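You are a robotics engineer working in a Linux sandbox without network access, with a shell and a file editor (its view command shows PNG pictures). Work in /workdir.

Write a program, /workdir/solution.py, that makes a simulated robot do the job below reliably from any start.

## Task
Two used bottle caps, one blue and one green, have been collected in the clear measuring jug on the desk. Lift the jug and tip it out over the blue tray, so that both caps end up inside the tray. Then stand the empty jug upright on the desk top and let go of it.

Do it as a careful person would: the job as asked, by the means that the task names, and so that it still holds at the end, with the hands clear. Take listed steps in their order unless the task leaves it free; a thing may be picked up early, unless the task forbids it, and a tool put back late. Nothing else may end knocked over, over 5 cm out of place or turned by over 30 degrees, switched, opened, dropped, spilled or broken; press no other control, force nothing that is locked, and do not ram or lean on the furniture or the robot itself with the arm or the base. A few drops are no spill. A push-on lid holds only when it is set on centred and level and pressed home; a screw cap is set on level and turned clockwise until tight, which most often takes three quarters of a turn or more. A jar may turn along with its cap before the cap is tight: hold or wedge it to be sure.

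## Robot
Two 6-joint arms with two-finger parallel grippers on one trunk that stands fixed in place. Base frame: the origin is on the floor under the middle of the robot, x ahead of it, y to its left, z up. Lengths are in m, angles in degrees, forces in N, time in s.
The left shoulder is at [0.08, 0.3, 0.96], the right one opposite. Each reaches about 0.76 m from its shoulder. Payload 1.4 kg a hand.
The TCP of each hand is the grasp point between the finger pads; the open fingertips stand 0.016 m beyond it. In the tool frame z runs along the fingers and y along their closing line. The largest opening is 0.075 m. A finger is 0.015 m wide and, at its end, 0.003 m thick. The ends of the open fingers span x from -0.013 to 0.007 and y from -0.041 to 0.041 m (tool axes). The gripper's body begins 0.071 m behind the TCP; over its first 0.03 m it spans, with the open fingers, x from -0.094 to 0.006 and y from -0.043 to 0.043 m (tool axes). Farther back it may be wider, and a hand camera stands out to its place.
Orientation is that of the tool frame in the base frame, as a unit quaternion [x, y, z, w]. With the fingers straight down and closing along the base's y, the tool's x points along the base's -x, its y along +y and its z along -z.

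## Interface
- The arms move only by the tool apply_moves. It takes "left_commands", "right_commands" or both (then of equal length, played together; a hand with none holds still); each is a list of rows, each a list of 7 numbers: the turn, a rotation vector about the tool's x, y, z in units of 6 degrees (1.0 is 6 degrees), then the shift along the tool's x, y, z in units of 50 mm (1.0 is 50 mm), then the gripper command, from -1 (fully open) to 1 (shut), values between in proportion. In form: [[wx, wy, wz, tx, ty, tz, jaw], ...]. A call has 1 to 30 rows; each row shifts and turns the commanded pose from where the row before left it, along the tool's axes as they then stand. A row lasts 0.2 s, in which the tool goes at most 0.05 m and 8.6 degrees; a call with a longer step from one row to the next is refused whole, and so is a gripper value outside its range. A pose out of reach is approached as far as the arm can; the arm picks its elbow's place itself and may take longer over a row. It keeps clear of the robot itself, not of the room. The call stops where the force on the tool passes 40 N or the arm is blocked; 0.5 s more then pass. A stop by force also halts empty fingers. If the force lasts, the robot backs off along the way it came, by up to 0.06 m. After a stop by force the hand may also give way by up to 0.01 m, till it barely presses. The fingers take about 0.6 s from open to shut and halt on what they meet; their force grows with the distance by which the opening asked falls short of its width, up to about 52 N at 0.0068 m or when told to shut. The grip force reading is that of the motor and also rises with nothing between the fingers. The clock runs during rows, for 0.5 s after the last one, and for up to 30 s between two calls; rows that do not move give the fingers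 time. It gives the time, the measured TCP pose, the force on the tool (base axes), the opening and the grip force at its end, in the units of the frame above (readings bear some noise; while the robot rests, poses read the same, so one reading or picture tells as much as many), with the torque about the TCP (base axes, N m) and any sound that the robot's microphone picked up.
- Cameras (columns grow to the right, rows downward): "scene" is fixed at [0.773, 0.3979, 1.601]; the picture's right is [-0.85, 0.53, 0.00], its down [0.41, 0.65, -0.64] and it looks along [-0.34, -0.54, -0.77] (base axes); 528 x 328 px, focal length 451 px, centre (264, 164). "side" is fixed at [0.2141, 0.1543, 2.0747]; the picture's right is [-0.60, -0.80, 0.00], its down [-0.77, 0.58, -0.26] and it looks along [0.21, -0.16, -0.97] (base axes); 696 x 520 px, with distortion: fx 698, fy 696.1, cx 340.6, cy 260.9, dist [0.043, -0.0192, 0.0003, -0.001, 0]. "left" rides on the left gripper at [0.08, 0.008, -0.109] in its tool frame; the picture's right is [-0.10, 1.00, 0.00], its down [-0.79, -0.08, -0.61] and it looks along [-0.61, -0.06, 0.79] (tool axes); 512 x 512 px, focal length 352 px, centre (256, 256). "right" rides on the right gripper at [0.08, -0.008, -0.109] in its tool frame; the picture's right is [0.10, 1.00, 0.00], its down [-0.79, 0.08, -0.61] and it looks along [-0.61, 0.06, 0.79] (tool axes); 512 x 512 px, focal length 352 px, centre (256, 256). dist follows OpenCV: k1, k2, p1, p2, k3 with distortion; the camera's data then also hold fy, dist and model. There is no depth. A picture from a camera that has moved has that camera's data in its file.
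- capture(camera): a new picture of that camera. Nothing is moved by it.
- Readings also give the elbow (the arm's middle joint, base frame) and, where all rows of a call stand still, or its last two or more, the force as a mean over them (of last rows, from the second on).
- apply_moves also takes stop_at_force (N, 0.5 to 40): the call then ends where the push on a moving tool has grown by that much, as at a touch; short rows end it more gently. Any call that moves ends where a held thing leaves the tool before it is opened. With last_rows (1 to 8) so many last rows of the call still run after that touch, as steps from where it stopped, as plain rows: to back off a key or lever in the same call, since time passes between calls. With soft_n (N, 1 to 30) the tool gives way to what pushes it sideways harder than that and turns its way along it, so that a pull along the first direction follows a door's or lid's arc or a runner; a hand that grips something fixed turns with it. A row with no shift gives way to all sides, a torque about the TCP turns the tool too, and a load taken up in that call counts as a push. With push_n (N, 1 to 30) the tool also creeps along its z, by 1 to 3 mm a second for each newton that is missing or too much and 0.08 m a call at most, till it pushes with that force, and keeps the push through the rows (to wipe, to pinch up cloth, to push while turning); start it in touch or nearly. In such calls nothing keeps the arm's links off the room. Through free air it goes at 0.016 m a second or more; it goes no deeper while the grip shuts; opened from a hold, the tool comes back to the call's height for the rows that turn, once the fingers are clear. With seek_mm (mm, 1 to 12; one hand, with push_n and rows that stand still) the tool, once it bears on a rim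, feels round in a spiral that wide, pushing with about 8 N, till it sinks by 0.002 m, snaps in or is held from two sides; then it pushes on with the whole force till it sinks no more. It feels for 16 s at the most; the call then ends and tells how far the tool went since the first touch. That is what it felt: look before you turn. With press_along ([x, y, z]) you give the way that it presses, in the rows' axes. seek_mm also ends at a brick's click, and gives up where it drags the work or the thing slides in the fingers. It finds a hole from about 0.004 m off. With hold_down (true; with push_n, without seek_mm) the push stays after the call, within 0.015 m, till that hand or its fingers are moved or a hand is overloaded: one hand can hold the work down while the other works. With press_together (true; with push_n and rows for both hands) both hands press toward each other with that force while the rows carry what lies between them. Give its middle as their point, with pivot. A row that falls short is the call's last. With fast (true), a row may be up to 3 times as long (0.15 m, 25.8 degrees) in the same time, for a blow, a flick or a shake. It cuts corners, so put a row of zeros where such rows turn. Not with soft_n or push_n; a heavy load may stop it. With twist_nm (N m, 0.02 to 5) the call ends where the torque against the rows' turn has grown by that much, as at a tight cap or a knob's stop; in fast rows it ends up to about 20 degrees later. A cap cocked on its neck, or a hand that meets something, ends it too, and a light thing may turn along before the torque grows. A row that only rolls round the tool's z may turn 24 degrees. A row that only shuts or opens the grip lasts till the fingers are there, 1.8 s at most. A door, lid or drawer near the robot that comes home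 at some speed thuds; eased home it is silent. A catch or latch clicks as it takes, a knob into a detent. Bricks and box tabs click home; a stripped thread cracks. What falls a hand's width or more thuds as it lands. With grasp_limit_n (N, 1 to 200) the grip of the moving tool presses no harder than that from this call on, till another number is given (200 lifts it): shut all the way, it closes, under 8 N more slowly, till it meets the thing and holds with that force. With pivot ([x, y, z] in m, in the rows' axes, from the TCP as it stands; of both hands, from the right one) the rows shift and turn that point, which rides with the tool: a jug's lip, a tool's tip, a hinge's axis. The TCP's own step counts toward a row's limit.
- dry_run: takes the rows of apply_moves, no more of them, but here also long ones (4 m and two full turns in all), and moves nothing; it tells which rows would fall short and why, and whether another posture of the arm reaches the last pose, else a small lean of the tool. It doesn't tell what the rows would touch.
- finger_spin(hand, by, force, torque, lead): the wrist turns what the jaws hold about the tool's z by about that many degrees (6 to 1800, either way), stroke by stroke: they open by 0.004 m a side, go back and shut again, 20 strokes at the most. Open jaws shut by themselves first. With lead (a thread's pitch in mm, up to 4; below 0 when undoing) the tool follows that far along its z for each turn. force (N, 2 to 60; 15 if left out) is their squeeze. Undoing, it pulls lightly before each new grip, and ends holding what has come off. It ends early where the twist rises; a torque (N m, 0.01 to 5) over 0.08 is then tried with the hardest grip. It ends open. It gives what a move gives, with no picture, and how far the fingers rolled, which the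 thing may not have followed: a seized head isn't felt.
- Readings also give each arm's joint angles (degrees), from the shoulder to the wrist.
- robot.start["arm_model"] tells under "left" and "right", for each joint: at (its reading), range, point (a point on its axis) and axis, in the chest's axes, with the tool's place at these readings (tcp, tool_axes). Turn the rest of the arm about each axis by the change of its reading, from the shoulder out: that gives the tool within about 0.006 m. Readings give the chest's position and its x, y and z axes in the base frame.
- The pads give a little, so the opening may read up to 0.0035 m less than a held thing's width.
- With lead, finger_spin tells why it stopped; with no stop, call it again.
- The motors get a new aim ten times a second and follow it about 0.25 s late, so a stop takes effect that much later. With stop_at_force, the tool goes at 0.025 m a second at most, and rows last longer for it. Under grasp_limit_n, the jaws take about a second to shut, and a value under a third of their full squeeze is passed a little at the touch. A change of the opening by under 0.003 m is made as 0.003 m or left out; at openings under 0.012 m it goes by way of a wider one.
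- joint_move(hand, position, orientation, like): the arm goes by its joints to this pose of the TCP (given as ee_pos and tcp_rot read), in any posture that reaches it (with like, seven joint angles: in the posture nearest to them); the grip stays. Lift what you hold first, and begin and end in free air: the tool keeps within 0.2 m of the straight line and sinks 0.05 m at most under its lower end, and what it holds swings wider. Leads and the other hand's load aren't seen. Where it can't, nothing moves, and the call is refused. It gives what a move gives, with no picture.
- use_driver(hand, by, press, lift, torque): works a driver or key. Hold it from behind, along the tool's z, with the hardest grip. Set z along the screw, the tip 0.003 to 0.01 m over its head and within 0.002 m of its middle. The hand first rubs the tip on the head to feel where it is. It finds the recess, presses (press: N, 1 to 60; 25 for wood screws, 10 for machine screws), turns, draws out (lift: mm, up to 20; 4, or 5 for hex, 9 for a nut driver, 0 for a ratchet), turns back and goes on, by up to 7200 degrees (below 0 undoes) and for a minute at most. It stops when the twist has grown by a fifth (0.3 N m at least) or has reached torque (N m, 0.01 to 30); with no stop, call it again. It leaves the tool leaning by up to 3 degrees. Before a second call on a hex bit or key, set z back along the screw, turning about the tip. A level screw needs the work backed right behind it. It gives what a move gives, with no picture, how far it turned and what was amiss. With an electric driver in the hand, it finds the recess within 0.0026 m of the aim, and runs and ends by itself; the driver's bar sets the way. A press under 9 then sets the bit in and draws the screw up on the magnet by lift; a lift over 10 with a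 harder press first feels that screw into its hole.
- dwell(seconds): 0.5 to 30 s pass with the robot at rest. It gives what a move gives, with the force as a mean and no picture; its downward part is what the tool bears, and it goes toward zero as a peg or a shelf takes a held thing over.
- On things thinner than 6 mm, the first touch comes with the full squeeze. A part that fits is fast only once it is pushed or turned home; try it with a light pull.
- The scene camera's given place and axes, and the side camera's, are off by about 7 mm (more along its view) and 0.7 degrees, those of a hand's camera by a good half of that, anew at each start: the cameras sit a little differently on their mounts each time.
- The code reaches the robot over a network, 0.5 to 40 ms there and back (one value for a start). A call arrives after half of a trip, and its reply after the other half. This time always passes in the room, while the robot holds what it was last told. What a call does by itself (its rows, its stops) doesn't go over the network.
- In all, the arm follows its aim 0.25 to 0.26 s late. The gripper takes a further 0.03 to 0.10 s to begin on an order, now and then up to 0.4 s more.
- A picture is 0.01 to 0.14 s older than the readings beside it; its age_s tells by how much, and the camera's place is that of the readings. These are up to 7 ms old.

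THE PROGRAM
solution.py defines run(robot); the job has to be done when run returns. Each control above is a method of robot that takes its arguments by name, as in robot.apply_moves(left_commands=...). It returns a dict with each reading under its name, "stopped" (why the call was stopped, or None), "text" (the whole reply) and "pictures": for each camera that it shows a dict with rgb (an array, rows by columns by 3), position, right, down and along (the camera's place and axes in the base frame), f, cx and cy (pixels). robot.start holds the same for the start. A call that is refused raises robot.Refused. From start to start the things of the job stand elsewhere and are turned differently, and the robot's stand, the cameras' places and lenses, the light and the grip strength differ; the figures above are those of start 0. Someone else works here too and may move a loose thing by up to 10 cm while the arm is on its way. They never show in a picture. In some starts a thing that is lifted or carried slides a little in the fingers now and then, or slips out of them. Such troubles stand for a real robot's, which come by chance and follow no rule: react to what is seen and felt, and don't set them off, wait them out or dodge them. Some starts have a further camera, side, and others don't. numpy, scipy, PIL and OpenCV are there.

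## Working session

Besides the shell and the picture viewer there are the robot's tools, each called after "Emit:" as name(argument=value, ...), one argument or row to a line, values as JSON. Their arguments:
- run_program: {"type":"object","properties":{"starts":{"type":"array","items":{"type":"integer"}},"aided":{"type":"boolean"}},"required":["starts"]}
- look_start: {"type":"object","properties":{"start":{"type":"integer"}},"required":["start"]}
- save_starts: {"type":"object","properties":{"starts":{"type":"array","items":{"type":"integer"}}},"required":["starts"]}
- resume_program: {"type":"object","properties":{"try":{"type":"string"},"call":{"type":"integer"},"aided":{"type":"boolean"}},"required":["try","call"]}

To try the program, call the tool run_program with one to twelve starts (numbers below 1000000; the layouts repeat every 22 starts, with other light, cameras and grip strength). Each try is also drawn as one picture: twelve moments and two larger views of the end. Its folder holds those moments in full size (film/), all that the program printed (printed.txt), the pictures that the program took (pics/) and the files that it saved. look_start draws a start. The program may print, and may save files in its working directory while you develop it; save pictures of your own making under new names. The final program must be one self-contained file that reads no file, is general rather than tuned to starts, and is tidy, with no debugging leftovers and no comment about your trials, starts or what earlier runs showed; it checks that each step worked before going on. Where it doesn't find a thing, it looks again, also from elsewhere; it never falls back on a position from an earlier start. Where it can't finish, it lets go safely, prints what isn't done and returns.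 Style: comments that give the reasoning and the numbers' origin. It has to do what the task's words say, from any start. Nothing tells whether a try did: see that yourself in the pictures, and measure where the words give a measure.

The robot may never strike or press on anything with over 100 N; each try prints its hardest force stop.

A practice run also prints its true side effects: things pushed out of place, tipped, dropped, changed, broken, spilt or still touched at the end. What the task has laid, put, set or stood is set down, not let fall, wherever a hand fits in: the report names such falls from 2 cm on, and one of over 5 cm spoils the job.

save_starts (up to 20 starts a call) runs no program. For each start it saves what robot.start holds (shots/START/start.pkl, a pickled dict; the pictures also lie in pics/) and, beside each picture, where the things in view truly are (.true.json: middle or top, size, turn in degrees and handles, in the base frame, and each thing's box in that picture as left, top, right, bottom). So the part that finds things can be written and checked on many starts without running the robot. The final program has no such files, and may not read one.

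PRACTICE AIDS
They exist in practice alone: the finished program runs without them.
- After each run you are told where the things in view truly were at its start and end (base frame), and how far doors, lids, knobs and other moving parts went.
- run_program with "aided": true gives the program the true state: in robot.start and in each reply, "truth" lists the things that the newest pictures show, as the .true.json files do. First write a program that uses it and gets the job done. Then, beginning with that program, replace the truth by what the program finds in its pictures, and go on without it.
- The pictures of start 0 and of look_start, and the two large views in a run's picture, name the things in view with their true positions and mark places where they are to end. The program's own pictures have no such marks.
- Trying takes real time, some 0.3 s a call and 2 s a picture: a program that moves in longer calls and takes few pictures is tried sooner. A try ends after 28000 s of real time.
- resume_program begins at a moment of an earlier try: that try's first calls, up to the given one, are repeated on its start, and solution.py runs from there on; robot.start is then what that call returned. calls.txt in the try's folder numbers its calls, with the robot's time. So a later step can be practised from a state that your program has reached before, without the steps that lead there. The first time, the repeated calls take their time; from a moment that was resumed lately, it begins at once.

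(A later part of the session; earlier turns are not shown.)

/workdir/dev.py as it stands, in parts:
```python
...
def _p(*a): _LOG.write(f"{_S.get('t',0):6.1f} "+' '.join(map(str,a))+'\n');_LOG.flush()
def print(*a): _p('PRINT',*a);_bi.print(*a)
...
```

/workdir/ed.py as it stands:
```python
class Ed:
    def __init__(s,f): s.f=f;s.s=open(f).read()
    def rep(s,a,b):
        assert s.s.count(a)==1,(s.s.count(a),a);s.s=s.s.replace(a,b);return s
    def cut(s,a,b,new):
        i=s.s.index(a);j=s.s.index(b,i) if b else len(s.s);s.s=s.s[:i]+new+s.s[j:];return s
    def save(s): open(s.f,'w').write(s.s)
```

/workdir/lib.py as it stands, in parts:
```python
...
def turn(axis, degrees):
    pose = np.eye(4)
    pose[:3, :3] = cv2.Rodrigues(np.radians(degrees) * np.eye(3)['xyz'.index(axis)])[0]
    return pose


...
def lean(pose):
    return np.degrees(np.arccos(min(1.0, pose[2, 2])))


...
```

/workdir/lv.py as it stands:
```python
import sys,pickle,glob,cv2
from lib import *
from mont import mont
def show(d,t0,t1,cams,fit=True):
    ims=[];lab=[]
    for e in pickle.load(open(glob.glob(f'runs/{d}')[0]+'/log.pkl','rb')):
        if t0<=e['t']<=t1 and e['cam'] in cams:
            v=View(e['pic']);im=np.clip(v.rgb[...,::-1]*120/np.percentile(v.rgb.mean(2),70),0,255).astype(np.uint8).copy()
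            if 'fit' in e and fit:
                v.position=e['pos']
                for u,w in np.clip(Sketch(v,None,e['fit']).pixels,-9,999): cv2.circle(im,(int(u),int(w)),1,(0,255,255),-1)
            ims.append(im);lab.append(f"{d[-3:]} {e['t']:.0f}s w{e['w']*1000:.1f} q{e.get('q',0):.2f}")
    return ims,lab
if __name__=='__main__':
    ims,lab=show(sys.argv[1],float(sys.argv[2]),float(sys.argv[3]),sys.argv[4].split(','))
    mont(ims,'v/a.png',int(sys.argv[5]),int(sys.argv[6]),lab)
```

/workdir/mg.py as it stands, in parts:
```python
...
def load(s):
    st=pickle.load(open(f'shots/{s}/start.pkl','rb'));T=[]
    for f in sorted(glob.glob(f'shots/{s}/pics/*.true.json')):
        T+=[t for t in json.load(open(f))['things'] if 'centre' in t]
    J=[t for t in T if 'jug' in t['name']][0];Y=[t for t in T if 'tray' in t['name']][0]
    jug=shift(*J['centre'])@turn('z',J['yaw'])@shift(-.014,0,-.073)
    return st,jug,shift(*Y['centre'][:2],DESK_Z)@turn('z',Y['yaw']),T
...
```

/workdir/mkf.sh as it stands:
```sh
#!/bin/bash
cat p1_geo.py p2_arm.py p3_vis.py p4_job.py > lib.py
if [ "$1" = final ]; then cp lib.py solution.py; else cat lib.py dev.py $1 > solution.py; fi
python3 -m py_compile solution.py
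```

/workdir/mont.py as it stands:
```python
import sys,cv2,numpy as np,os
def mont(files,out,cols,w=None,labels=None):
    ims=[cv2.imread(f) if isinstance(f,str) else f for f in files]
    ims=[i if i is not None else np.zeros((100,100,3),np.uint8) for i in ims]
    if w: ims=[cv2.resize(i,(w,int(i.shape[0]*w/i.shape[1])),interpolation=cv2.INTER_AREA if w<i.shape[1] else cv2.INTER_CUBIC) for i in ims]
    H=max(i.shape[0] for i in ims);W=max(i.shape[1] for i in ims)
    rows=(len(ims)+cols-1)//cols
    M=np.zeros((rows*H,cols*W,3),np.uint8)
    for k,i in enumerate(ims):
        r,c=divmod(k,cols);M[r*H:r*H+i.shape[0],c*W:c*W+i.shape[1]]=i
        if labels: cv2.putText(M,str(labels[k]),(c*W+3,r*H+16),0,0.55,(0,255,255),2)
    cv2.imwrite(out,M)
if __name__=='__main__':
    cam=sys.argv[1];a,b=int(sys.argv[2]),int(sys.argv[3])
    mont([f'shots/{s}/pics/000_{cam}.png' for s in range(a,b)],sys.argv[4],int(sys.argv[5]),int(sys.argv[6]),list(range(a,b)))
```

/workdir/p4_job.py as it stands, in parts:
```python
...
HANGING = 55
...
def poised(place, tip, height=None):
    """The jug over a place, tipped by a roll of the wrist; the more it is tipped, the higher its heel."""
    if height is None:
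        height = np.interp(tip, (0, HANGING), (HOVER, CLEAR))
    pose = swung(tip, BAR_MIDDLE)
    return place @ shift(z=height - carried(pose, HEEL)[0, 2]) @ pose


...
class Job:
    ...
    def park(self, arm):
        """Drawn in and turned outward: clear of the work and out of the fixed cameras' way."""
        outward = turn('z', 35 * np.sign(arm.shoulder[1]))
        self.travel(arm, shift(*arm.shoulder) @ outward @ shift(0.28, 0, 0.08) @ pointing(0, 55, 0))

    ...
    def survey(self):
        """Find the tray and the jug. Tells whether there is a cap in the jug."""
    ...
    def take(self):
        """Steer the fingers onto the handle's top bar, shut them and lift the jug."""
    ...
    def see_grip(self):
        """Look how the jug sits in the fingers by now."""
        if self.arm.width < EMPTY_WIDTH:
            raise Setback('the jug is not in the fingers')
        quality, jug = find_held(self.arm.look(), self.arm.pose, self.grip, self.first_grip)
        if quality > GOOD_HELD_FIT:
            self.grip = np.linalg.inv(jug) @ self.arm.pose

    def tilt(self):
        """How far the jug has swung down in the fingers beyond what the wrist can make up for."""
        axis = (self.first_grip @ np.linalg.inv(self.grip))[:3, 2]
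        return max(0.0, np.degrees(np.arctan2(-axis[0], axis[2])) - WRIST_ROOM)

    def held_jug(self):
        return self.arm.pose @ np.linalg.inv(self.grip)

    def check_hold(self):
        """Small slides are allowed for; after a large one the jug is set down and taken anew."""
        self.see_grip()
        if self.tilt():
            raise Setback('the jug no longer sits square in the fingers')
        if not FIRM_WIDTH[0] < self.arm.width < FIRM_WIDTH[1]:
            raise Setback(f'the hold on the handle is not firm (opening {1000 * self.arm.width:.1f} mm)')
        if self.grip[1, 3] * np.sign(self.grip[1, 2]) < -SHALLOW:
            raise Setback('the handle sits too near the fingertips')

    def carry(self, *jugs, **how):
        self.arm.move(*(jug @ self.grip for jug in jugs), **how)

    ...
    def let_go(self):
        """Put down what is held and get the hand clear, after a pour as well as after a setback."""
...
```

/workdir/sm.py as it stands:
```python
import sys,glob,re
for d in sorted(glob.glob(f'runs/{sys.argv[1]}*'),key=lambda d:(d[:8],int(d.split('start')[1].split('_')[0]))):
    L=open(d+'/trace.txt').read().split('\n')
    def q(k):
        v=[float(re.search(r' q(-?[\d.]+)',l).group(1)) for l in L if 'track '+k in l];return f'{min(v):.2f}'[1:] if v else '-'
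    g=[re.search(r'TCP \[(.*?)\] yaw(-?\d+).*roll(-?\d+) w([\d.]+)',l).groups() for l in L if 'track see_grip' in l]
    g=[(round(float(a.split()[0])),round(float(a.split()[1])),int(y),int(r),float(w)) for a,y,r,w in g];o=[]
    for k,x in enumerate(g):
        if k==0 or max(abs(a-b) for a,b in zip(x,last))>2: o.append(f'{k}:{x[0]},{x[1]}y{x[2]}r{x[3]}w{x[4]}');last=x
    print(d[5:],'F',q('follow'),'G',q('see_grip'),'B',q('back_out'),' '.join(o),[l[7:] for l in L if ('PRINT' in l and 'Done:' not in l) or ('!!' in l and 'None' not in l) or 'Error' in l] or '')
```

Emit:
run_program(
  starts=[48,49,50,51,44,45,54,55],
)

```text
start 48: the program ran to its end; ended at 76 s after 48 calls; force stops 0; side effects: none; picture: runs/033_start48/film.png
truly, at the start (base frame, m): measuring jug middle [0.671, -0.014, 0.833], turned -90.0 degrees; plastic tray middle [0.416, 0.079, 0.782], turned -135.0 degrees; used bottle cap middle [0.69, -0.02, 0.77], turned -90.0 degrees; used bottle cap middle [0.65, 0.02, 0.771], turned -90.0 degrees; plaster flake middle [0.609, 0.038, 0.761], turned -90.0 degrees; desk bin pedal middle [0.699, 0.52, 0.789], turned to -0.0 degrees (shut 0.0, open 10.0); plaster flake middle [0.648, -0.012, 0.76], turned -13.0 degrees; pedal bin middle [0.765, 0.52, 0.916], turned -90.0 degrees; kitchen scale middle [0.64, -0.67, 0.919], turned -90.0 degrees
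truly, at the end (base frame, m): measuring jug middle [0.698, -0.088, 0.832], turned -89.0 degrees; plastic tray middle [0.416, 0.079, 0.782], turned -135.0 degrees; used bottle cap middle [0.361, 0.138, 0.778], turned 126.0 degrees; used bottle cap middle [0.349, 0.1, 0.769], turned 144.0 degrees; kitchen scale tare button middle [0.554, -0.725, 0.929], slid to -0.0 (shut 0.0, open 0.002); kitchen scale middle [0.64, -0.67, 0.919], turned -90.0 degrees
truly, parts that move: desk bin pedal turns from 0 (shut) to 10 (open) degrees: -0 at the start, -0 to -0 on the way, -0 at the end; hand soap bottle pump slides from 0 (shut) to 13 (open) mm: -0 at the start, -0 to -0 on the way, -0 at the end; green spray bottle trigger turns from 0 (shut) to 20 (open) degrees: -0 at the start, -0 to -0 on the way, -0 at the end; kitchen scale tare button slides from 0 (shut) to 2 (open) mm: -0 at the start, -0 to -0 on the way, -0 at the end
Done: both caps are in the tray and the empty jug stands on the desk.

start 49: the program ran to its end; ended at 150 s after 95 calls; force stops 0; side effects: none; picture: runs/033_start49/film.png
truly, at the start (base frame, m): measuring jug middle [0.771, -0.014, 0.833], turned -90.0 degrees; plastic tray middle [0.512, -0.054, 0.782], turned -121.0 degrees; used bottle cap middle [0.79, -0.02, 0.77], turned -90.0 degrees; used bottle cap middle [0.75, 0.02, 0.771], turned -90.0 degrees; plaster flake middle [0.709, 0.038, 0.761], turned -90.0 degrees
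truly, at the end (base frame, m): measuring jug middle [0.824, -0.113, 0.832], turned -86.0 degrees; plastic tray middle [0.512, -0.054, 0.782], turned -121.0 degrees; used bottle cap middle [0.49, 0.056, 0.769], turned -59.0 degrees; used bottle cap middle [0.46, 0.011, 0.769], turned 29.0 degrees
truly, parts that move: hand soap bottle pump slides from 0 (shut) to 13 (open) mm: -0 at the start, -0 to -0 on the way, -0 at the end
Setback: the jug no longer sits square in the fingers.
Done: both caps are in the tray and the empty jug stands on the desk.

start 50: the program ran to its end; ended at 140 s after 82 calls; force stops 0; side effects: none; picture: runs/033_start50/film.png
truly, at the start (base frame, m): measuring jug middle [0.721, -0.014, 0.833], turned -90.0 degrees; plastic tray middle [0.458, 0.065, 0.782], turned 94.0 degrees; used bottle cap middle [0.74, -0.02, 0.77], turned -90.0 degrees; used bottle cap middle [0.7, 0.02, 0.771], turned -90.0 degrees; plaster flake middle [0.659, 0.038, 0.761], turned -90.0 degrees; desk bin pedal middle [0.749, 0.52, 0.789], turned to -0.0 degrees (shut 0.0, open 10.0)
truly, at the end (base frame, m): measuring jug middle [0.756, -0.089, 0.832], turned -86.0 degrees; plastic tray middle [0.458, 0.065, 0.782], turned 94.0 degrees; used bottle cap middle [0.446, 0.074, 0.775], turned -16.0 degrees; used bottle cap middle [0.422, 0.072, 0.769], turned 154.0 degrees; kitchen scale tare button middle [0.604, -0.725, 0.929], slid to -0.0 (shut 0.0, open 0.002)
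truly, parts that move: desk bin pedal turns from 0 (shut) to 10 (open) degrees: -0 at the start, -0 to -0 on the way, -0 at the end; hand soap bottle pump slides from 0 (shut) to 13 (open) mm: -0 at the start, -0 to -0 on the way, -0 at the end; kitchen scale tare button slides from 0 (shut) to 2 (open) mm: -0 at the start, -0 to -0 on the way, -0 at the end
Setback: the jug no longer sits square in the fingers.
Done: both caps are in the tray and the empty jug stands on the desk.

start 51: the program ran to its end; ended at 80 s after 51 calls; force stops 0; side effects: none; picture: runs/033_start51/film.png
truly, at the start (base frame, m): measuring jug middle [0.721, 0.036, 0.833], turned -90.0 degrees; plastic tray middle [0.443, 0.114, 0.782], turned -77.0 degrees; used bottle cap middle [0.74, 0.03, 0.77], turned -90.0 degrees; used bottle cap middle [0.7, 0.07, 0.771], turned -90.0 degrees; grey desk top [0.78, 0.5, 0.76], turned -90.0 degrees; plaster flake middle [0.659, 0.088, 0.761], turned -90.0 degrees; plaster flake middle [0.732, 0.103, 0.761], turned 64.0 degrees
truly, at the end (base frame, m): measuring jug middle [0.768, -0.037, 0.832], turned -91.0 degrees; plastic tray middle [0.443, 0.114, 0.782], turned -77.0 degrees; used bottle cap middle [0.514, 0.157, 0.769], turned 99.0 degrees; used bottle cap middle [0.41, 0.089, 0.769], turned -97.0 degrees; grey desk top [0.78, 0.5, 0.76], turned -90.0 degrees; kitchen scale tare button middle [0.604, -0.675, 0.929], slid to -0.0 (shut 0.0, open 0.002); kitchen scale middle [0.69, -0.62, 0.919], turned -90.0 degrees
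truly, parts that move: hand soap bottle pump slides from 0 (shut) to 13 (open) mm: -0 at the start, -0 to -0 on the way, -0 at the end; kitchen scale tare button slides from 0 (shut) to 2 (open) mm: -0 at the start, -0 to -0 on the way, -0 at the end
Done: both caps are in the tray and the empty jug stands on the desk.

start 44: the program ran to its end; ended at 82 s after 50 calls; force stops 0; side effects: none; picture: runs/033_start44/film.png
truly, at the start (base frame, m): measuring jug middle [0.721, -0.014, 0.833], turned -90.0 degrees; plastic tray middle [0.452, -0.026, 0.782], turned -7.0 degrees; used bottle cap middle [0.74, -0.02, 0.77], turned -90.0 degrees; used bottle cap middle [0.7, 0.02, 0.771], turned -90.0 degrees; plaster flake middle [0.659, 0.038, 0.761], turned -90.0 degrees; desk bin pedal middle [0.749, 0.52, 0.789], turned to -0.0 degrees (shut 0.0, open 10.0)
truly, at the end (base frame, m): measuring jug middle [0.751, -0.1, 0.832], turned -88.0 degrees; plastic tray middle [0.452, -0.026, 0.782], turned -7.0 degrees; used bottle cap middle [0.393, -0.003, 0.769], turned 84.0 degrees; used bottle cap middle [0.388, 0.05, 0.769], turned 25.0 degrees; kitchen scale tare button middle [0.604, -0.725, 0.929], slid to -0.0 (shut 0.0, open 0.002)
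truly, parts that move: desk bin pedal turns from 0 (shut) to 10 (open) degrees: -0 at the start, -0 to -0 on the way, -0 at the end; hand soap bottle pump slides from 0 (shut) to 13 (open) mm: -0 at the start, -0 to -0 on the way, -0 at the end; green spray bottle trigger turns from 0 (shut) to 20 (open) degrees: -0 at the start, -0 to -0 on the way, -0 at the end; kitchen scale tare button slides from 0 (shut) to 2 (open) mm: -0 at the start, -0 to -0 on the way, -0 at the end
Done: both caps are in the tray and the empty jug stands on the desk.

start 45: the program ran to its end; ended at 80 s after 52 calls; force stops 0; side effects: none; picture: runs/033_start45/film.png
truly, at the start (base frame, m): measuring jug middle [0.721, -0.014, 0.833], turned -90.0 degrees; plastic tray middle [0.445, 0.015, 0.782], turned -173.0 degrees; used bottle cap middle [0.74, -0.02, 0.77], turned -90.0 degrees; used bottle cap middle [0.7, 0.02, 0.771], turned -90.0 degrees; grey desk top [0.78, 0.45, 0.76], turned -90.0 degrees; plaster flake middle [0.659, 0.038, 0.761], turned -90.0 degrees; desk bin pedal middle [0.749, 0.52, 0.789], turned to -0.0 degrees (shut 0.0, open 10.0); plaster flake middle [0.698, -0.012, 0.76], turned -13.0 degrees
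truly, at the end (base frame, m): measuring jug middle [0.762, -0.129, 0.832], turned -87.0 degrees; plastic tray middle [0.445, 0.015, 0.782], turned -173.0 degrees; used bottle cap middle [0.46, 0.094, 0.769], turned 65.0 degrees; used bottle cap middle [0.416, 0.079, 0.769], turned -150.0 degrees; grey desk top [0.78, 0.45, 0.76], turned -90.0 degrees; kitchen scale tare button middle [0.604, -0.725, 0.929], slid to -0.0 (shut 0.0, open 0.002)
truly, parts that move: desk bin pedal turns from 0 (shut) to 10 (open) degrees: -0 at the start, -0 to -0 on the way, -0 at the end; hand soap bottle pump slides from 0 (shut) to 13 (open) mm: -0 at the start, -0 to -0 on the way, -0 at the end; kitchen scale tare button slides from 0 (shut) to 2 (open) mm: -0 at the start, -0 to -0 on the way, -0 at the end
Done: both caps are in the tray and the empty jug stands on the desk.

start 54: the program ran to its end; ended at 83 s after 48 calls; force stops 0; side effects: none; picture: runs/033_start54/film.png
truly, at the start (base frame, m): measuring jug middle [0.671, 0.036, 0.833], turned -90.0 degrees; plastic tray middle [0.397, 0.14, 0.782], turned 82.0 degrees; used bottle cap middle [0.69, 0.03, 0.77], turned -90.0 degrees; used bottle cap middle [0.65, 0.07, 0.771], turned -90.0 degrees; grey desk top [0.73, 0.5, 0.76], turned -90.0 degrees; plaster flake middle [0.609, 0.088, 0.761], turned -90.0 degrees; desk bin pedal middle [0.699, 0.57, 0.789], turned to -0.0 degrees (shut 0.0, open 10.0); plaster flake middle [0.737, 0.063, 0.761], turned 141.0 degrees
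truly, at the end (base frame, m): measuring jug middle [0.702, -0.029, 0.832], turned -89.0 degrees; plastic tray middle [0.397, 0.14, 0.782], turned 82.0 degrees; used bottle cap middle [0.352, 0.246, 0.769], turned -126.0 degrees; used bottle cap middle [0.33, 0.098, 0.769], turned 161.0 degrees; grey desk top [0.73, 0.5, 0.76], turned -90.0 degrees; kitchen scale tare button middle [0.554, -0.675, 0.929], slid to -0.0 (shut 0.0, open 0.002); kitchen scale middle [0.64, -0.62, 0.919], turned -90.0 degrees
truly, parts that move: desk bin pedal turns from 0 (shut) to 10 (open) degrees: -0 at the start, -0 to -0 on the way, -0 at the end; hand soap bottle pump slides from 0 (shut) to 13 (open) mm: -0 at the start, -0 to -0 on the way, -0 at the end; kitchen scale tare button slides from 0 (shut) to 2 (open) mm: -0 at the start, -0 to -0 on the way, -0 at the end
Done: both caps are in the tray and the empty jug stands on the desk.

start 55: the program ran to its end; ended at 79 s after 52 calls; force stops 0; side effects: none; picture: runs/033_start55/film.png
truly, at the start (base frame, m): measuring jug middle [0.721, -0.014, 0.833], turned -90.0 degrees; plastic tray middle [0.456, 0.071, 0.782], turned 180.0 degrees; used bottle cap middle [0.74, -0.02, 0.77], turned -90.0 degrees; used bottle cap middle [0.7, 0.02, 0.771], turned -90.0 degrees; grey desk top [0.78, 0.45, 0.76], turned -90.0 degrees; plaster flake middle [0.659, 0.038, 0.761], turned -90.0 degrees; desk bin pedal middle [0.749, 0.52, 0.789], turned to -0.0 degrees (shut 0.0, open 10.0); plaster flake middle [0.698, -0.012, 0.76], turned -13.0 degrees
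truly, at the end (base frame, m): measuring jug middle [0.743, -0.077, 0.832], turned -90.0 degrees; plastic tray middle [0.456, 0.071, 0.782], turned 180.0 degrees; used bottle cap middle [0.367, 0.143, 0.769], turned 73.0 degrees; used bottle cap middle [0.37, 0.102, 0.769], turned -133.0 degrees; grey desk top [0.78, 0.45, 0.76], turned -90.0 degrees; kitchen scale tare button middle [0.604, -0.725, 0.929], slid to -0.0 (shut 0.0, open 0.002)
truly, parts that move: desk bin pedal turns from 0 (shut) to 10 (open) degrees: -0 at the start, -0 to -0 on the way, -0 at the end; hand soap bottle pump slides from 0 (shut) to 13 (open) mm: -0 at the start, -0 to -0 on the way, -0 at the end; kitchen scale tare button slides from 0 (shut) to 2 (open) mm: -0 at the start, -0 to -0 on the way, -0 at the end
Done: both caps are in the tray and the empty jug stands on the desk.
```

```bash
cd /workdir; python3 sm.py 033 | cut -c1-330; grep -c LOOSEN runs/033_*/trace.txt | tr '\n' ' '; grep -H '!!' runs/033_*/trace.txt | cut -c1-100;  grep -E "move carry|move rock|PRINT|!!|see_grip|LOOSEN" runs/033_start45/trace.txt | cut -c1-175 | sed -E 's/ sag \[[^]]*\]//; s/<work//; s/<let_go//' | tail -12
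```

```text
033_start44 F .63 G .61 B .74 0:74,-4y80r101w12.5 5:84,-6y73r125w13.6 
033_start45 F .54 G .58 B .69 0:74,-4y82r100w12.2 5:88,-13y80r138w11.5 
033_start48 F .66 G .69 B .63 0:72,-4y82r98w12.0 1:76,-5y75r101w12.0 
033_start49 F .62 G .62 B .64 0:74,-5y78r98w11.2 1:83,-9y76r120w12.0 4:74,-4y80r100w12.2 5:79,-1y79r99w12.2 6:75,-4y78r100w12.0 8:77,-4y75r99w11.4 ['PRINT Setback: the jug no longer sits square in the fingers.']
033_start50 F .64 G .57 B .68 0:71,-3y82r96w11.5 1:86,-6y78r131w14.4 4:73,-4y79r100w12.2 5:73,-3y74r96w11.2 7:72,-4y71r93w10.4 8:71,-11y70r89w9.4 ['PRINT Setback: the jug no longer sits square in the fingers.']
033_start51 F .65 G .63 B .61 0:72,-3y84r98w11.8 5:77,-4y73r104w12.6 
033_start54 F .59 G .68 B .65 0:74,-4y78r99w11.8 2:75,-4y74r97w11.4 4:73,-6y69r93w10.1 5:79,-10y69r103w11.2 
033_start55 F .56 G .62 B .54 0:74,-4y81r100w12.3 5:76,-5y76r100w11.8 
runs/033_start44/trace.txt:1 runs/033_start45/trace.txt:1 runs/033_start48/trace.txt:1 runs/033_start49/trace.txt:1 runs/033_start50/trace.txt:1 runs/033_start51/trace.txt:1 runs/033_start54/trace.txt:1 runs/033_start55/trace.txt:1 runs/033_start44/trace.txt:  45.2    !! ['heard: thud'] None
runs/033_start45/trace.txt:  44.2    !! ['heard: thud'] None
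runs/033_start55/trace.txt:  47.1    !! ['heard: thud, thud'] None
  44.2    !! ['heard: thud'] None
  44.2 #29 move carry<pour r [ 518.4 -107.7 1011.6] err [-0.4 -0.1  3.5] [-0.4 -0.  -0.2] m15 w12.0 F52.1
  46.8 #30 move carry<set_down r [ 766.4 -111.2 1001.1] err [-0.5  0.4 -4.8] [0.2 0.2 0.3] m13 w12.0 F52.0
  46.8    track see_grip<set_down q0.63 [ 757.  -184.4  863. ] h-83 l57.9 TCP [ 73.7  -3.  133.5] yaw81 pit-2 roll99 w12.0
  49.5 #32 move carry<set_down r [ 764.4 -114.   955.1] err [ 1.7 -0.8 -1.8] [ 0.3  0.  -1. ] m15 w12.0 F51.7
  52.8 LOOSEN 0.021 0.0115 52.4
  54.2 #35 move carry<set_down r [ 761.2 -117.3  898.4] err [ 1.5  0.7 35.6] [-4.9  0.4  2.7] m15 w11.5 F52.2
  54.2    track see_grip<set_down q0.63 [ 779.9 -137.1  778.1] h-90 l41.6 TCP [ 88.1 -13.2 130.7] yaw80 pit5 roll138 w11.5
  59.1 #37 move carry<land<set_down r [ 752.5 -130.4  926. ] err [ 0.2 -5.4 -3.3] [-0.4 -0.8  0.7] m6 w11.5 F52.0
  60.0 #38 move carry<land<set_down r [ 752.5 -130.4  918. ] err [ 1.1 -3.   4.8] [-0.4 -0.2  0.4] m6 w11.5 F52.2
  64.5 #40 move rock_upright<set_down r [ 760.6 -183.6  890.6] err [ 0.3 -0.  -2.3] [ 0.6  0.2 -0.2] m20 w22.5 F0.0
  80.4 PRINT Done: both caps are in the tray and the empty jug stands on the desk.
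```

```bash
cd /workdir && python3 - <<'E'
from ed import Ed
e=Ed('p4_job.py')
e.rep('''            self.see_grip()
            self.carry(*(poised(place, tip) for tip in np.linspace(HANGING, self.tilt(), 9)[1:]))
''','''            # A swing in the fingers lowers the heel by up to 5 cm, so look again half way down.
            for goal in (HANGING / 2, 0):
                self.see_grip()
                tips = np.linspace(lean(self.held_jug()), max(goal, self.tilt()), 5)[1:]
                self.carry(*(poised(place, tip) for tip in tips))
''')
e.save()
E
cat > x5.py <<'E'

# ---- practice only: the left arm alone (even starts), or the jug turned beforehand by the robot (odd starts)
import os as _os
_n=int(_os.getcwd().split('start')[1].split('_')[0])
_wk=Job.work
def _work(s):
    if _n%2==0:
        s.park(s.right);s.right=s.arm=s.left
    else:
        for by in {1:(40,),3:(-35,),5:(45,45),7:(-30,-30)}[_n%8]:
            s.survey()
            pp=plan_pour;globals()['plan_pour']=lambda *a:None
            s.take();globals()['plan_pour']=pp
            s.stand=s.stand@turn('z',by)
            s.let_go();_p('PRINT turned',by)
        s.park(s.arm);s.jug=None
    return _wk(s)
Job.work=_work
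E
./mkf.sh x5.py
```

```text
(no output)
```

Emit:
run_program(
  starts=[44,46,48,54,57,51,53,55],
)

```text
start 44: the program ran to its end; ended at 48 s after 35 calls; force stops 0; side effects: none; picture: runs/034_start44/film.png
truly, at the start (base frame, m): measuring jug middle [0.721, -0.014, 0.833], turned -90.0 degrees; plastic tray middle [0.452, -0.026, 0.782], turned -7.0 degrees; used bottle cap middle [0.74, -0.02, 0.77], turned -90.0 degrees; used bottle cap middle [0.7, 0.02, 0.771], turned -90.0 degrees; plaster flake middle [0.659, 0.038, 0.761], turned -90.0 degrees; desk bin pedal middle [0.749, 0.52, 0.789], turned to -0.0 degrees (shut 0.0, open 10.0)
truly, at the end (base frame, m): measuring jug middle [0.721, -0.014, 0.833], turned -90.0 degrees; plastic tray middle [0.452, -0.026, 0.782], turned -7.0 degrees; used bottle cap middle [0.74, -0.02, 0.77], turned -90.0 degrees; used bottle cap middle [0.7, 0.02, 0.771], turned -90.0 degrees; kitchen scale tare button middle [0.604, -0.725, 0.929], slid to -0.0 (shut 0.0, open 0.002)
truly, parts that move: desk bin pedal turns from 0 (shut) to 10 (open) degrees: -0 at the start, -0 to -0 on the way, -0 at the end; green spray bottle trigger turns from 0 (shut) to 20 (open) degrees: -0 at the start, -0 to -0 on the way, -0 at the end; kitchen scale tare button slides from 0 (shut) to 2 (open) mm: -0 at the start, -0 to -0 on the way, -0 at the end
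Setback: the jug's handle is out of reach.
Setback: the jug's handle is out of reach.
Setback: the jug's handle is out of reach.
Setback: the jug's handle is out of reach.
Setback: the jug's handle is out of reach.
Setback: the jug's handle is out of reach.
Setback: the jug's handle is out of reach.
Setback: the jug's handle is out of reach.
Not done: the jug's handle is out of reach; the caps are not poured out.

start 46: the program ran to its end; ended at 91 s after 49 calls; force stops 0; side effects: none; picture: runs/034_start46/film.png
truly, at the start (base frame, m): measuring jug middle [0.721, 0.036, 0.833], turned -90.0 degrees; plastic tray middle [0.482, -0.022, 0.782], turned 77.0 degrees; used bottle cap middle [0.74, 0.03, 0.77], turned -90.0 degrees; used bottle cap middle [0.7, 0.07, 0.771], turned -90.0 degrees; plaster flake middle [0.659, 0.088, 0.761], turned -90.0 degrees; plaster flake middle [0.698, 0.038, 0.76], turned -13.0 degrees; kitchen scale middle [0.69, -0.62, 0.919], turned -90.0 degrees
truly, at the end (base frame, m): measuring jug middle [0.725, 0.014, 0.833], turned -92.0 degrees; plastic tray middle [0.482, -0.022, 0.782], turned 77.0 degrees; used bottle cap middle [0.517, -0.037, 0.769], turned 14.0 degrees; used bottle cap middle [0.545, 0.026, 0.769], turned -41.0 degrees; kitchen scale tare button middle [0.604, -0.675, 0.929], slid to -0.0 (shut 0.0, open 0.002); kitchen scale middle [0.69, -0.62, 0.919], turned -90.0 degrees
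truly, parts that move: hand soap bottle pump slides from 0 (shut) to 13 (open) mm: -0 at the start, -0 to -0 on the way, -0 at the end; kitchen scale tare button slides from 0 (shut) to 2 (open) mm: -0 at the start, -0 to -0 on the way, -0 at the end
Done: both caps are in the tray and the empty jug stands on the desk.

start 48: the program ran to its end; ended at 213 s after 122 calls; force stops 0; side effects: none; picture: runs/034_start48/film.png
truly, at the start (base frame, m): measuring jug middle [0.671, -0.014, 0.833], turned -90.0 degrees; plastic tray middle [0.416, 0.079, 0.782], turned -135.0 degrees; used bottle cap middle [0.69, -0.02, 0.77], turned -90.0 degrees; used bottle cap middle [0.65, 0.02, 0.771], turned -90.0 degrees; plaster flake middle [0.609, 0.038, 0.761], turned -90.0 degrees; desk bin pedal middle [0.699, 0.52, 0.789], turned to -0.0 degrees (shut 0.0, open 10.0); plaster flake middle [0.648, -0.012, 0.76], turned -13.0 degrees; pedal bin middle [0.765, 0.52, 0.916], turned -90.0 degrees; kitchen scale middle [0.64, -0.67, 0.919], turned -90.0 degrees
truly, at the end (base frame, m): measuring jug middle [0.738, 0.084, 0.832], turned -90.0 degrees; plastic tray middle [0.416, 0.079, 0.782], turned -135.0 degrees; used bottle cap middle [0.36, 0.108, 0.778], turned -113.0 degrees; used bottle cap middle [0.433, 0.063, 0.769], turned 79.0 degrees; kitchen scale tare button middle [0.554, -0.725, 0.929], slid to -0.0 (shut 0.0, open 0.002); kitchen scale middle [0.64, -0.67, 0.919], turned -90.0 degrees
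truly, parts that move: desk bin pedal turns from 0 (shut) to 10 (open) degrees: -0 at the start, -0 to -0 on the way, -0 at the end; green spray bottle trigger turns from 0 (shut) to 20 (open) degrees: -0 at the start, -0 to -0 on the way, -0 at the end; hand soap bottle pump slides from 0 (shut) to 13 (open) mm: -0 at the start, -0 to -0 on the way, -0 at the end; desk bin lid turns from 0 (shut) to 98 (open) degrees: -0 at the start, -0 to -0 on the way, -0 at the end; kitchen scale tare button slides from 0 (shut) to 2 (open) mm: -0 at the start, -0 to -0 on the way, -0 at the end
Setback: the handle sits too near the fingertips.
Setback: the handle sits too near the fingertips.
Done: both caps are in the tray and the empty jug stands on the desk.

start 54: the program ran to its end; ended at 378 s after 229 calls; force stops 0; side effects: none; picture: runs/034_start54/film.png
truly, at the start (base frame, m): measuring jug middle [0.671, 0.036, 0.833], turned -90.0 degrees; plastic tray middle [0.397, 0.14, 0.782], turned 82.0 degrees; used bottle cap middle [0.69, 0.03, 0.77], turned -90.0 degrees; used bottle cap middle [0.65, 0.07, 0.771], turned -90.0 degrees; grey desk top [0.73, 0.5, 0.76], turned -90.0 degrees; plaster flake middle [0.609, 0.088, 0.761], turned -90.0 degrees; desk bin pedal middle [0.699, 0.57, 0.789], turned to -0.0 degrees (shut 0.0, open 10.0); plaster flake middle [0.737, 0.063, 0.761], turned 141.0 degrees
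truly, at the end (base frame, m): measuring jug middle [0.474, -0.117, 0.832], turned -90.0 degrees; plastic tray middle [0.397, 0.14, 0.782], turned 82.0 degrees; used bottle cap middle [0.487, -0.073, 0.77], turned -57.0 degrees; used bottle cap middle [0.451, -0.085, 0.77], turned -110.0 degrees; grey desk top [0.73, 0.5, 0.76], turned -90.0 degrees; kitchen scale tare button middle [0.554, -0.675, 0.929], slid to -0.0 (shut 0.0, open 0.002); kitchen scale middle [0.64, -0.62, 0.919], turned -90.0 degrees
truly, parts that move: desk bin pedal turns from 0 (shut) to 10 (open) degrees: -0 at the start, -0 to -0 on the way, -0 at the end; hand soap bottle pump slides from 0 (shut) to 13 (open) mm: -0 at the start, -0 to -0 on the way, -0 at the end; kitchen scale tare button slides from 0 (shut) to 2 (open) mm: -0 at the start, -0 to -0 on the way, -0 at the end
Setback: the handle sits too near the fingertips.
Setback: the handle sits too near the fingertips.
Setback: the handle sits too near the fingertips.
Setback: the jug no longer sits square in the fingers.
Setback: the handle sits too near the fingertips.
Setback: the jug is not where it was.
Setback: the handle sits too near the fingertips.
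Setback: the jug is not where it was.
Not done: the jug is not where it was; the caps are not poured out.

start 57: the program ran to its end; ended at 143 s after 82 calls; force stops 0; side effects: none; picture: runs/034_start57/film.png
truly, at the start (base frame, m): measuring jug middle [0.671, -0.014, 0.833], turned -90.0 degrees; plastic tray middle [0.453, 0.001, 0.782], turned -84.0 degrees; used bottle cap middle [0.69, -0.02, 0.77], turned -90.0 degrees; used bottle cap middle [0.65, 0.02, 0.771], turned -90.0 degrees; grey desk top [0.73, 0.45, 0.76], turned -90.0 degrees; plaster flake middle [0.609, 0.038, 0.761], turned -90.0 degrees; desk bin pedal middle [0.699, 0.52, 0.789], turned to -0.0 degrees (shut 0.0, open 10.0); pedal bin middle [0.765, 0.52, 0.916], turned -90.0 degrees; kitchen scale middle [0.64, -0.67, 0.919], turned -90.0 degrees
truly, at the end (base frame, m): measuring jug middle [0.681, 0.114, 0.832], turned -49.0 degrees; plastic tray middle [0.453, 0.001, 0.782], turned -84.0 degrees; used bottle cap middle [0.503, -0.009, 0.769], turned -116.0 degrees; used bottle cap middle [0.459, 0.038, 0.769], turned -19.0 degrees; grey desk top [0.73, 0.45, 0.76], turned -90.0 degrees; kitchen scale tare button middle [0.554, -0.725, 0.929], slid to -0.0 (shut 0.0, open 0.002); kitchen scale middle [0.64, -0.67, 0.919], turned -90.0 degrees
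truly, parts that move: desk bin pedal turns from 0 (shut) to 10 (open) degrees: -0 at the start, -0 to -0 on the way, -0 at the end; hand soap bottle pump slides from 0 (shut) to 13 (open) mm: -0 at the start, -0 to -0 on the way, -0 at the end; green spray bottle trigger turns from 0 (shut) to 20 (open) degrees: -0 at the start, -0 to -0 on the way, -0 at the end; kitchen scale tare button slides from 0 (shut) to 2 (open) mm: -0 at the start, -0 to -0 on the way, -0 at the end
Done: both caps are in the tray and the empty jug stands on the desk.

start 51: the program ran to its end; ended at 132 s after 84 calls; force stops 0; side effects: none; picture: runs/034_start51/film.png
truly, at the start (base frame, m): measuring jug middle [0.721, 0.036, 0.833], turned -90.0 degrees; plastic tray middle [0.443, 0.114, 0.782], turned -77.0 degrees; used bottle cap middle [0.74, 0.03, 0.77], turned -90.0 degrees; used bottle cap middle [0.7, 0.07, 0.771], turned -90.0 degrees; grey desk top [0.78, 0.5, 0.76], turned -90.0 degrees; plaster flake middle [0.659, 0.088, 0.761], turned -90.0 degrees; plaster flake middle [0.732, 0.103, 0.761], turned 64.0 degrees
truly, at the end (base frame, m): measuring jug middle [0.712, -0.135, 0.832], turned -122.0 degrees; plastic tray middle [0.443, 0.114, 0.782], turned -77.0 degrees; used bottle cap middle [0.498, 0.218, 0.769], turned 79.0 degrees; used bottle cap middle [0.371, 0.167, 0.769], turned 102.0 degrees; grey desk top [0.78, 0.5, 0.76], turned -90.0 degrees; kitchen scale tare button middle [0.604, -0.675, 0.929], slid to -0.0 (shut 0.0, open 0.002); kitchen scale middle [0.69, -0.62, 0.919], turned -90.0 degrees
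truly, parts that move: hand soap bottle pump slides from 0 (shut) to 13 (open) mm: -0 at the start, -0 to -0 on the way, -0 at the end; kitchen scale tare button slides from 0 (shut) to 2 (open) mm: -0 at the start, -0 to -0 on the way, -0 at the end
Done: both caps are in the tray and the empty jug stands on the desk.

start 53: the program ran to its end; ended at 185 s after 118 calls; force stops 0; side effects: none; picture: runs/034_start53/film.png
truly, at the start (base frame, m): measuring jug middle [0.671, 0.036, 0.833], turned -90.0 degrees; plastic tray middle [0.408, -0.096, 0.782], turned 174.0 degrees; used bottle cap middle [0.69, 0.03, 0.77], turned -90.0 degrees; used bottle cap middle [0.65, 0.07, 0.771], turned -90.0 degrees; grey desk top [0.73, 0.5, 0.76], turned -90.0 degrees; plaster flake middle [0.609, 0.088, 0.761], turned -90.0 degrees; kitchen scale middle [0.64, -0.62, 0.919], turned -90.0 degrees; desk bin pedal middle [0.699, 0.57, 0.789], turned to -0.0 degrees (shut 0.0, open 10.0); plaster flake middle [0.737, 0.063, 0.761], turned 141.0 degrees
truly, at the end (base frame, m): measuring jug middle [0.513, 0.134, 0.832], turned -67.0 degrees; plastic tray middle [0.408, -0.096, 0.782], turned 174.0 degrees; used bottle cap middle [0.406, -0.08, 0.769], turned 144.0 degrees; used bottle cap middle [0.436, -0.041, 0.769], turned 142.0 degrees; grey desk top [0.73, 0.5, 0.76], turned -90.0 degrees; kitchen scale tare button middle [0.554, -0.675, 0.929], slid to -0.0 (shut 0.0, open 0.002); kitchen scale middle [0.64, -0.62, 0.919], turned -90.0 degrees
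truly, parts that move: desk bin pedal turns from 0 (shut) to 10 (open) degrees: -0 at the start, -0 to -0 on the way, -0 at the end; hand soap bottle pump slides from 0 (shut) to 13 (open) mm: -0 at the start, -0 to -0 on the way, -0 at the end; green spray bottle trigger turns from 0 (shut) to 20 (open) degrees: -0 at the start, -0 to -0 on the way, -0 at the end; kitchen scale tare button slides from 0 (shut) to 2 (open) mm: -0 at the start, -0 to -0 on the way, -0 at the end
Done: both caps are in the tray and the empty jug stands on the desk.

start 55: the program ran to its end; ended at 200 s after 123 calls; force stops 0; side effects: none; picture: runs/034_start55/film.png
truly, at the start (base frame, m): measuring jug middle [0.721, -0.014, 0.833], turned -90.0 degrees; plastic tray middle [0.456, 0.071, 0.782], turned 180.0 degrees; used bottle cap middle [0.74, -0.02, 0.77], turned -90.0 degrees; used bottle cap middle [0.7, 0.02, 0.771], turned -90.0 degrees; grey desk top [0.78, 0.45, 0.76], turned -90.0 degrees; plaster flake middle [0.659, 0.038, 0.761], turned -90.0 degrees; desk bin pedal middle [0.749, 0.52, 0.789], turned to -0.0 degrees (shut 0.0, open 10.0); plaster flake middle [0.698, -0.012, 0.76], turned -13.0 degrees
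truly, at the end (base frame, m): measuring jug middle [0.712, -0.252, 0.832], turned -146.0 degrees; plastic tray middle [0.456, 0.071, 0.782], turned 180.0 degrees; used bottle cap middle [0.418, 0.144, 0.769], turned 50.0 degrees; used bottle cap middle [0.393, 0.092, 0.769], turned -48.0 degrees; grey desk top [0.78, 0.45, 0.76], turned -90.0 degrees; kitchen scale tare button middle [0.604, -0.725, 0.929], slid to -0.0 (shut 0.0, open 0.002)
truly, parts that move: desk bin pedal turns from 0 (shut) to 10 (open) degrees: -0 at the start, -0 to -0 on the way, -0 at the end; hand soap bottle pump slides from 0 (shut) to 13 (open) mm: -0 at the start, -0 to -0 on the way, -0 at the end; kitchen scale tare button slides from 0 (shut) to 2 (open) mm: -0 at the start, -0 to -0 on the way, -0 at the end
Done: both caps are in the tray and the empty jug stands on the desk.
```

```bash
cd /workdir; python3 sm.py 034 | cut -c1-250; grep -E "move take|move carry|PRINT|!!|see_grip|follow" runs/034_start54/trace.txt | sed -E 's/ sag \[[^]]*\]//; s/<work//; s/<let_go//; s/<run//; s/<_work//' | cut -c1-200 | head -34
```

```text
034_start44 F - G - B -  ["PRINT Setback: the jug's handle is out of reach.", "PRINT Setback: the jug's handle is out of reach.", "PRINT Setback: the jug's handle is out of reach.", "PRINT Setback: the jug's handle is out of reach.", "PRINT Setback: 
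034_start46 F .68 G .48 B .65 0:73,-5y83r100w12.7 3:72,-8y76r99w11.9 4:73,-4y76r96w11.3 
034_start48 F .44 G .44 B .28 0:72,-4y83r100w12.4 3:65,-13y81r102w12.4 4:72,-3y82r100w12.4 7:76,-7y80r100w12.0 10:73,-26y61r99w11.6 11:69,-24y66r100w11.6 12:68,-26y63r100w11.6 14:73,-6y78r96w11.2 ['PRINT Setback: the handle sits too near the fingerti
034_start51 F .55 G .57 B .56 0:73,-4y82r100w12.2 ['PRINT turned -35']
034_start53 F .54 G .58 B .40 0:74,-2y82r99w12.2 7:75,-6y80r99w12.0 12:73,-2y84r100w12.6 ['PRINT turned 45', 'PRINT turned 45']
034_start54 F .21 G .48 B .28 0:72,-3y82r99w12.3 3:75,-21y65r98w11.5 4:72,-4y75r95w10.9 7:72,-5y82r99w12.2 10:69,-27y65r99w12.0 11:72,-5y81r99w12.0 14:84,-10y69r97w12.5 16:72,-5y80r100w12.2 17:79,-9y80r124w14.6 18:76,-11y83r126w14.4 19:82,-6y79r124w1
034_start55 F .54 G .57 B .47 0:72,-4y80r96w11.4 6:72,-1y82r99w12.5 12:75,-4y78r99w11.9 ['PRINT turned -30', 'PRINT turned -30']
034_start57 F .58 G .55 B .58 0:73,-4y76r96w10.8 6:74,-4y82r99w12.2 7:74,-7y79r100w12.0 9:74,-5y82r99w12.0 10:76,-4y76r97w11.0 ['PRINT turned 40']
  15.9 #7 move take l [550.5   3.5 954.4] err [ 0.7  2.3 -1.6] [ 0.  -0.1  0.4] m10 w75.0 F0.0
  15.9    track follow<take q0.62 [671.6  58.8 750.4] h-88 l1.8 d [ 2.2  0.2 -1.1] [ 0.9 -0.1 10.2] TCP [  52.5 -127.4  198.1] yaw105 pit30 roll101 w75.0 [ 2. -3. -1.]
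  19.1 #9 move take l [607.8 -13.8 899.4] err [ 0.  -1.   0.5] [ 0.1 -0.1 -0.2] m17 w41.0 F0.1
  19.1    track follow<take q0.67 [673.4  50.8 747.2] h-88 l2.9 d [-0.4 -1.3 -0.1] [ 2.6 -5.  -1.7] TCP [ 69.4 -72.6 147.7] yaw98 pit10 roll101 w41.0 
  21.7 #11 move take l [644.1 -21.9 886.2] err [ 0.5 -0.6 -0.6] [ 0.1  0.3 -0. ] m18 w41.0 F0.1
  21.7    track follow<take q0.69 [673.6  47.9 743.8] h-89 l3.9 d [-1.3  0.1 -0.6] [ 2.5 -3.  -3.6] TCP [ 75.1 -38.1 137.2] yaw85 pit-1 roll100 w41.0 
  24.4 #13 move take l [664.6 -24.2 882.4] err [ 1.5 -2.1  0.1] [-0.5 -0.2 -0.4] m13 w41.0 F0.0
  24.4    track follow<take q0.65 [674.1  47.3 744.6] h-89 l4.1 d [-0.1 -0.2 -0.1] [ 0.7 -0.1  1.1] TCP [ 79.1 -17.1 134. ] yaw84 pit-1 roll100 w41.0 
  27.0 #15 move take l [682.2 -24.  882.5] err [-0.4  0.7  0.7] [ 0.2 -0.1  0.1] m9 w41.0 F0.0
  27.0    track follow<take q0.62 [673.5  47.2 745.3] h-89 l4.5 d [-0.5  0.1  0.3] [ 1.1 -0.3  0.5] TCP [ 76.   -2.6 135.1] yaw84 pit-0 roll100 w41.0 
  29.6    track see_grip<check_hold<take q0.56 [672.5  44.8 745.7] h-88 l4.5 TCP [ 72.3  -3.4 134.1] yaw82 pit-1 roll99 w12.3
  34.7 #19 move carry<take l [680.8 -19.7 917.1] err [ -0.5   0.5 -21.6] [ 2.5 -0.5  0.5] m13 w12.2 F50.0
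  36.2 #20 move carry<take l [686.6 -16.8 967.3] err [-0.7  0.6 -0. ] [0.2 0.3 0.3] m12 w12.2 F50.5
  36.2    track see_grip<check_hold<take q0.63 [678.8 -19.5 815.3] h-86 l29.6 TCP [ 71.9  -2.8 134.1] yaw83 pit-0 roll99 w12.2
  39.1 #22 move carry<take l [689.3 -16.  997.6] err [ 0.4  0.3 -3.1] [0.2 0.5 0.4] m11 w12.2 F50.2
  39.1    track see_grip<check_hold<take q0.71 [682.5 -88.9 861.5] h-81 l57.3 TCP [ 72.5  -2.7 133.6] yaw82 pit-0 roll100 w12.2
  43.6 #24 move carry<pour l [ 303.8   34.7 1010.2] err [-1.   0.6  8. ] [-0.9 -0.6  0. ] m9 w11.5 F49.7
  43.6    track see_grip<check_hold<pour q0.61 [247.5   4.3 875.8] h-103 l53.1 TCP [ 74.6 -20.9 135.3] yaw65 pit-5 roll98 w11.5
  43.6 PRINT Setback: the handle sits too near the fingertips.
  50.6 #26 move carry<set_down l [ 600.9  -81.9 1001.8] err [ 2.9  2.6 -7.7] [0.3 0.4 0.7] m17 w10.9 F50.1
  50.6    track see_grip<set_down q0.75 [ 618.1 -147.   858.9] h-100 l54.7 TCP [ 72.   -3.6 133.7] yaw75 pit-4 roll95 w10.9
  56.9 #28 move carry<set_down l [615.8 -81.9 966.8] err [-0.5  3.   0.3] [-0.1  0.3 -0.3] m18 w10.9 F50.4
  56.9    track see_grip<set_down q0.70 [608.2 -83.3 815.4] h-86 l30.3 TCP [ 72.4  -3.6 133.5] yaw75 pit-3 roll95 w10.9
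  60.1 #30 move carry<set_down l [611.1 -84.4 896.5] err [-1.1 -2.6 -4.8] [-0.2 -0.6 -0.7] m19 w10.9 F49.9
  60.1    track see_grip<set_down q0.71 [604.  -22.  755.3] h-89 l4.9 TCP [ 71.9  -4.2 133. ] yaw75 pit-4 roll95 w10.9
  62.8 #32 move carry<land<set_down l [609.5 -84.5 881.1] err [1.7 0.5 1.4] [-0.3  0.4 -0.1] m18 w10.9 F50.0
  64.0 #33 move carry<land<set_down l [609.5 -84.5 873.1] err [ 1.3 -2.5  7.7] [-1.5  0.  -0.2] m18 w10.9 F49.8
  78.3 #42 move take l [484.8 -62.7 952.9] err [ 1.  -0.8 -2.4] [ 0.3 -0.3  0.2] m2 w74.9 F0.1
  78.3    track follow<take q0.59 [605.7  -5.8 756.6] h-87 l0.3 d [ 3.   0.  -0.9] [-2.  -4.  15.9] TCP [  51.9 -123.3  193.4] yaw105 pit31 roll101 w74.9 [ 2. -3.  0.]
  81.0 #44 move take l [540.  -81.9 903. ] err [-0.1  1.3 -1.3] [0.4 0.3 0.6] m13 w41.0 F0.0
  81.0    track follow<take q0.66 [606.9 -13.3 750. ] h-88 l1.9 d [-1.1 -1.2 -0.9] [ 2.5 -4.5 -5.1] TCP [ 68.5 -72.6 148.5] yaw99 pit9 roll102 w41.0 
  83.5 #46 move take l [576.5 -88.1 887.6] err [ 1.5  1.9 -1. ] [-0.   0.   0.1] m18 w41.0 F0.0
  83.5    track follow<take q0.78 [610.  -20.3 745. ] h-89 l2.9 d [-0.7 -0.7 -0.8] [ 3.8 -5.2 -4.1] TCP [ 70.5 -38.2 137.8] yaw85 pit-1 roll101 w41.0 
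  85.7 #48 move take l [580.3 -92.8 884. ] err [ 0.5 -1.  -1.6] [ 0.2 -0.2 -0.2] m16 w41.0 F0.1
```

```bash
cd /workdir && grep -h "see_grip" runs/034_start54/trace.txt runs/034_start48/trace.txt | grep -E "\-(2[0-9]|1[0-9])\.[0-9] 1[0-9]{2}\.[0-9]\] yaw" | cut -c1-150; python3 - <<'E'
from lv import *
ims,lab=[],[]
for d,a,b in (('034_start54',39,51),):
    i,l=show(d,a,b,['left']);ims+=i;lab+=l
import pickle
for d in('034_start54','034_start48'):
  for e in pickle.load(open(f'runs/{d}/log.pkl','rb')):
    if 'fit' in e and 'see_grip' in e['who'] and (np.linalg.inv(e['fit'])@e['pose'])[1,3]<-.012 and e['t']>50:
        i,l=show(d,e['t']-.01,e['t']+.01,['left']);ims+=i;lab+=l
print(len(ims));mont(ims[:9],'v/a.png',3,480,lab)
E
```

```text
  43.6    track see_grip<check_hold<pour q0.61 [247.5   4.3 875.8] h-103 l53.1 TCP [ 74.6 -20.9 135.3] yaw65 pit-5 roll98 w11.5
 108.4    track see_grip<check_hold<pour q0.48 [256.2 -15.3 878.2] h-103 l55.5 TCP [ 68.7 -27.2 134.3] yaw65 pit-1 roll99 w12.0
 159.5    track see_grip<check_hold<take q0.55 [582.4  -2.2 755. ] h-71 l7.0 TCP [ 84.1 -10.2 133.1] yaw69 pit-4 roll97 w12.5
 159.5    track see_grip<set_down<let_go q0.53 [582.9  -2.4 755. ] h-71 l7.0 TCP [ 83.6 -10.2 133.1] yaw69 pit-4 roll97 w12.5
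 208.8    track see_grip<set_down<let_go q0.50 [ 501.8 -225.   872.1] h-91 l58.9 TCP [ 75.5 -10.6 135.7] yaw83 pit7 roll126 w14.4
 261.4    track see_grip<check_hold<take q0.54 [465.  -87.2 759.6] h-63 l6.1 TCP [ 82.1 -13.7 133.3] yaw68 pit-4 roll97 w12.3
 107.2    track see_grip<check_hold<pour q0.48 [232.3 -30.7 878. ] h-106 l54.2 TCP [ 73.2 -26.1 133.3] yaw61 pit-1 roll99 w11.6
 115.3    track see_grip<set_down<let_go q0.54 [741.7 -41.5 877.5] h-96 l56.3 TCP [ 68.8 -23.9 131.9] yaw66 pit-2 roll100 w11.6
 124.3    track see_grip<set_down<let_go q0.46 [738.5  95.  772. ] h-88 l2.0 TCP [ 65.8 -27.6 133.5] yaw63 pit-2 roll100 w11.6
16
```

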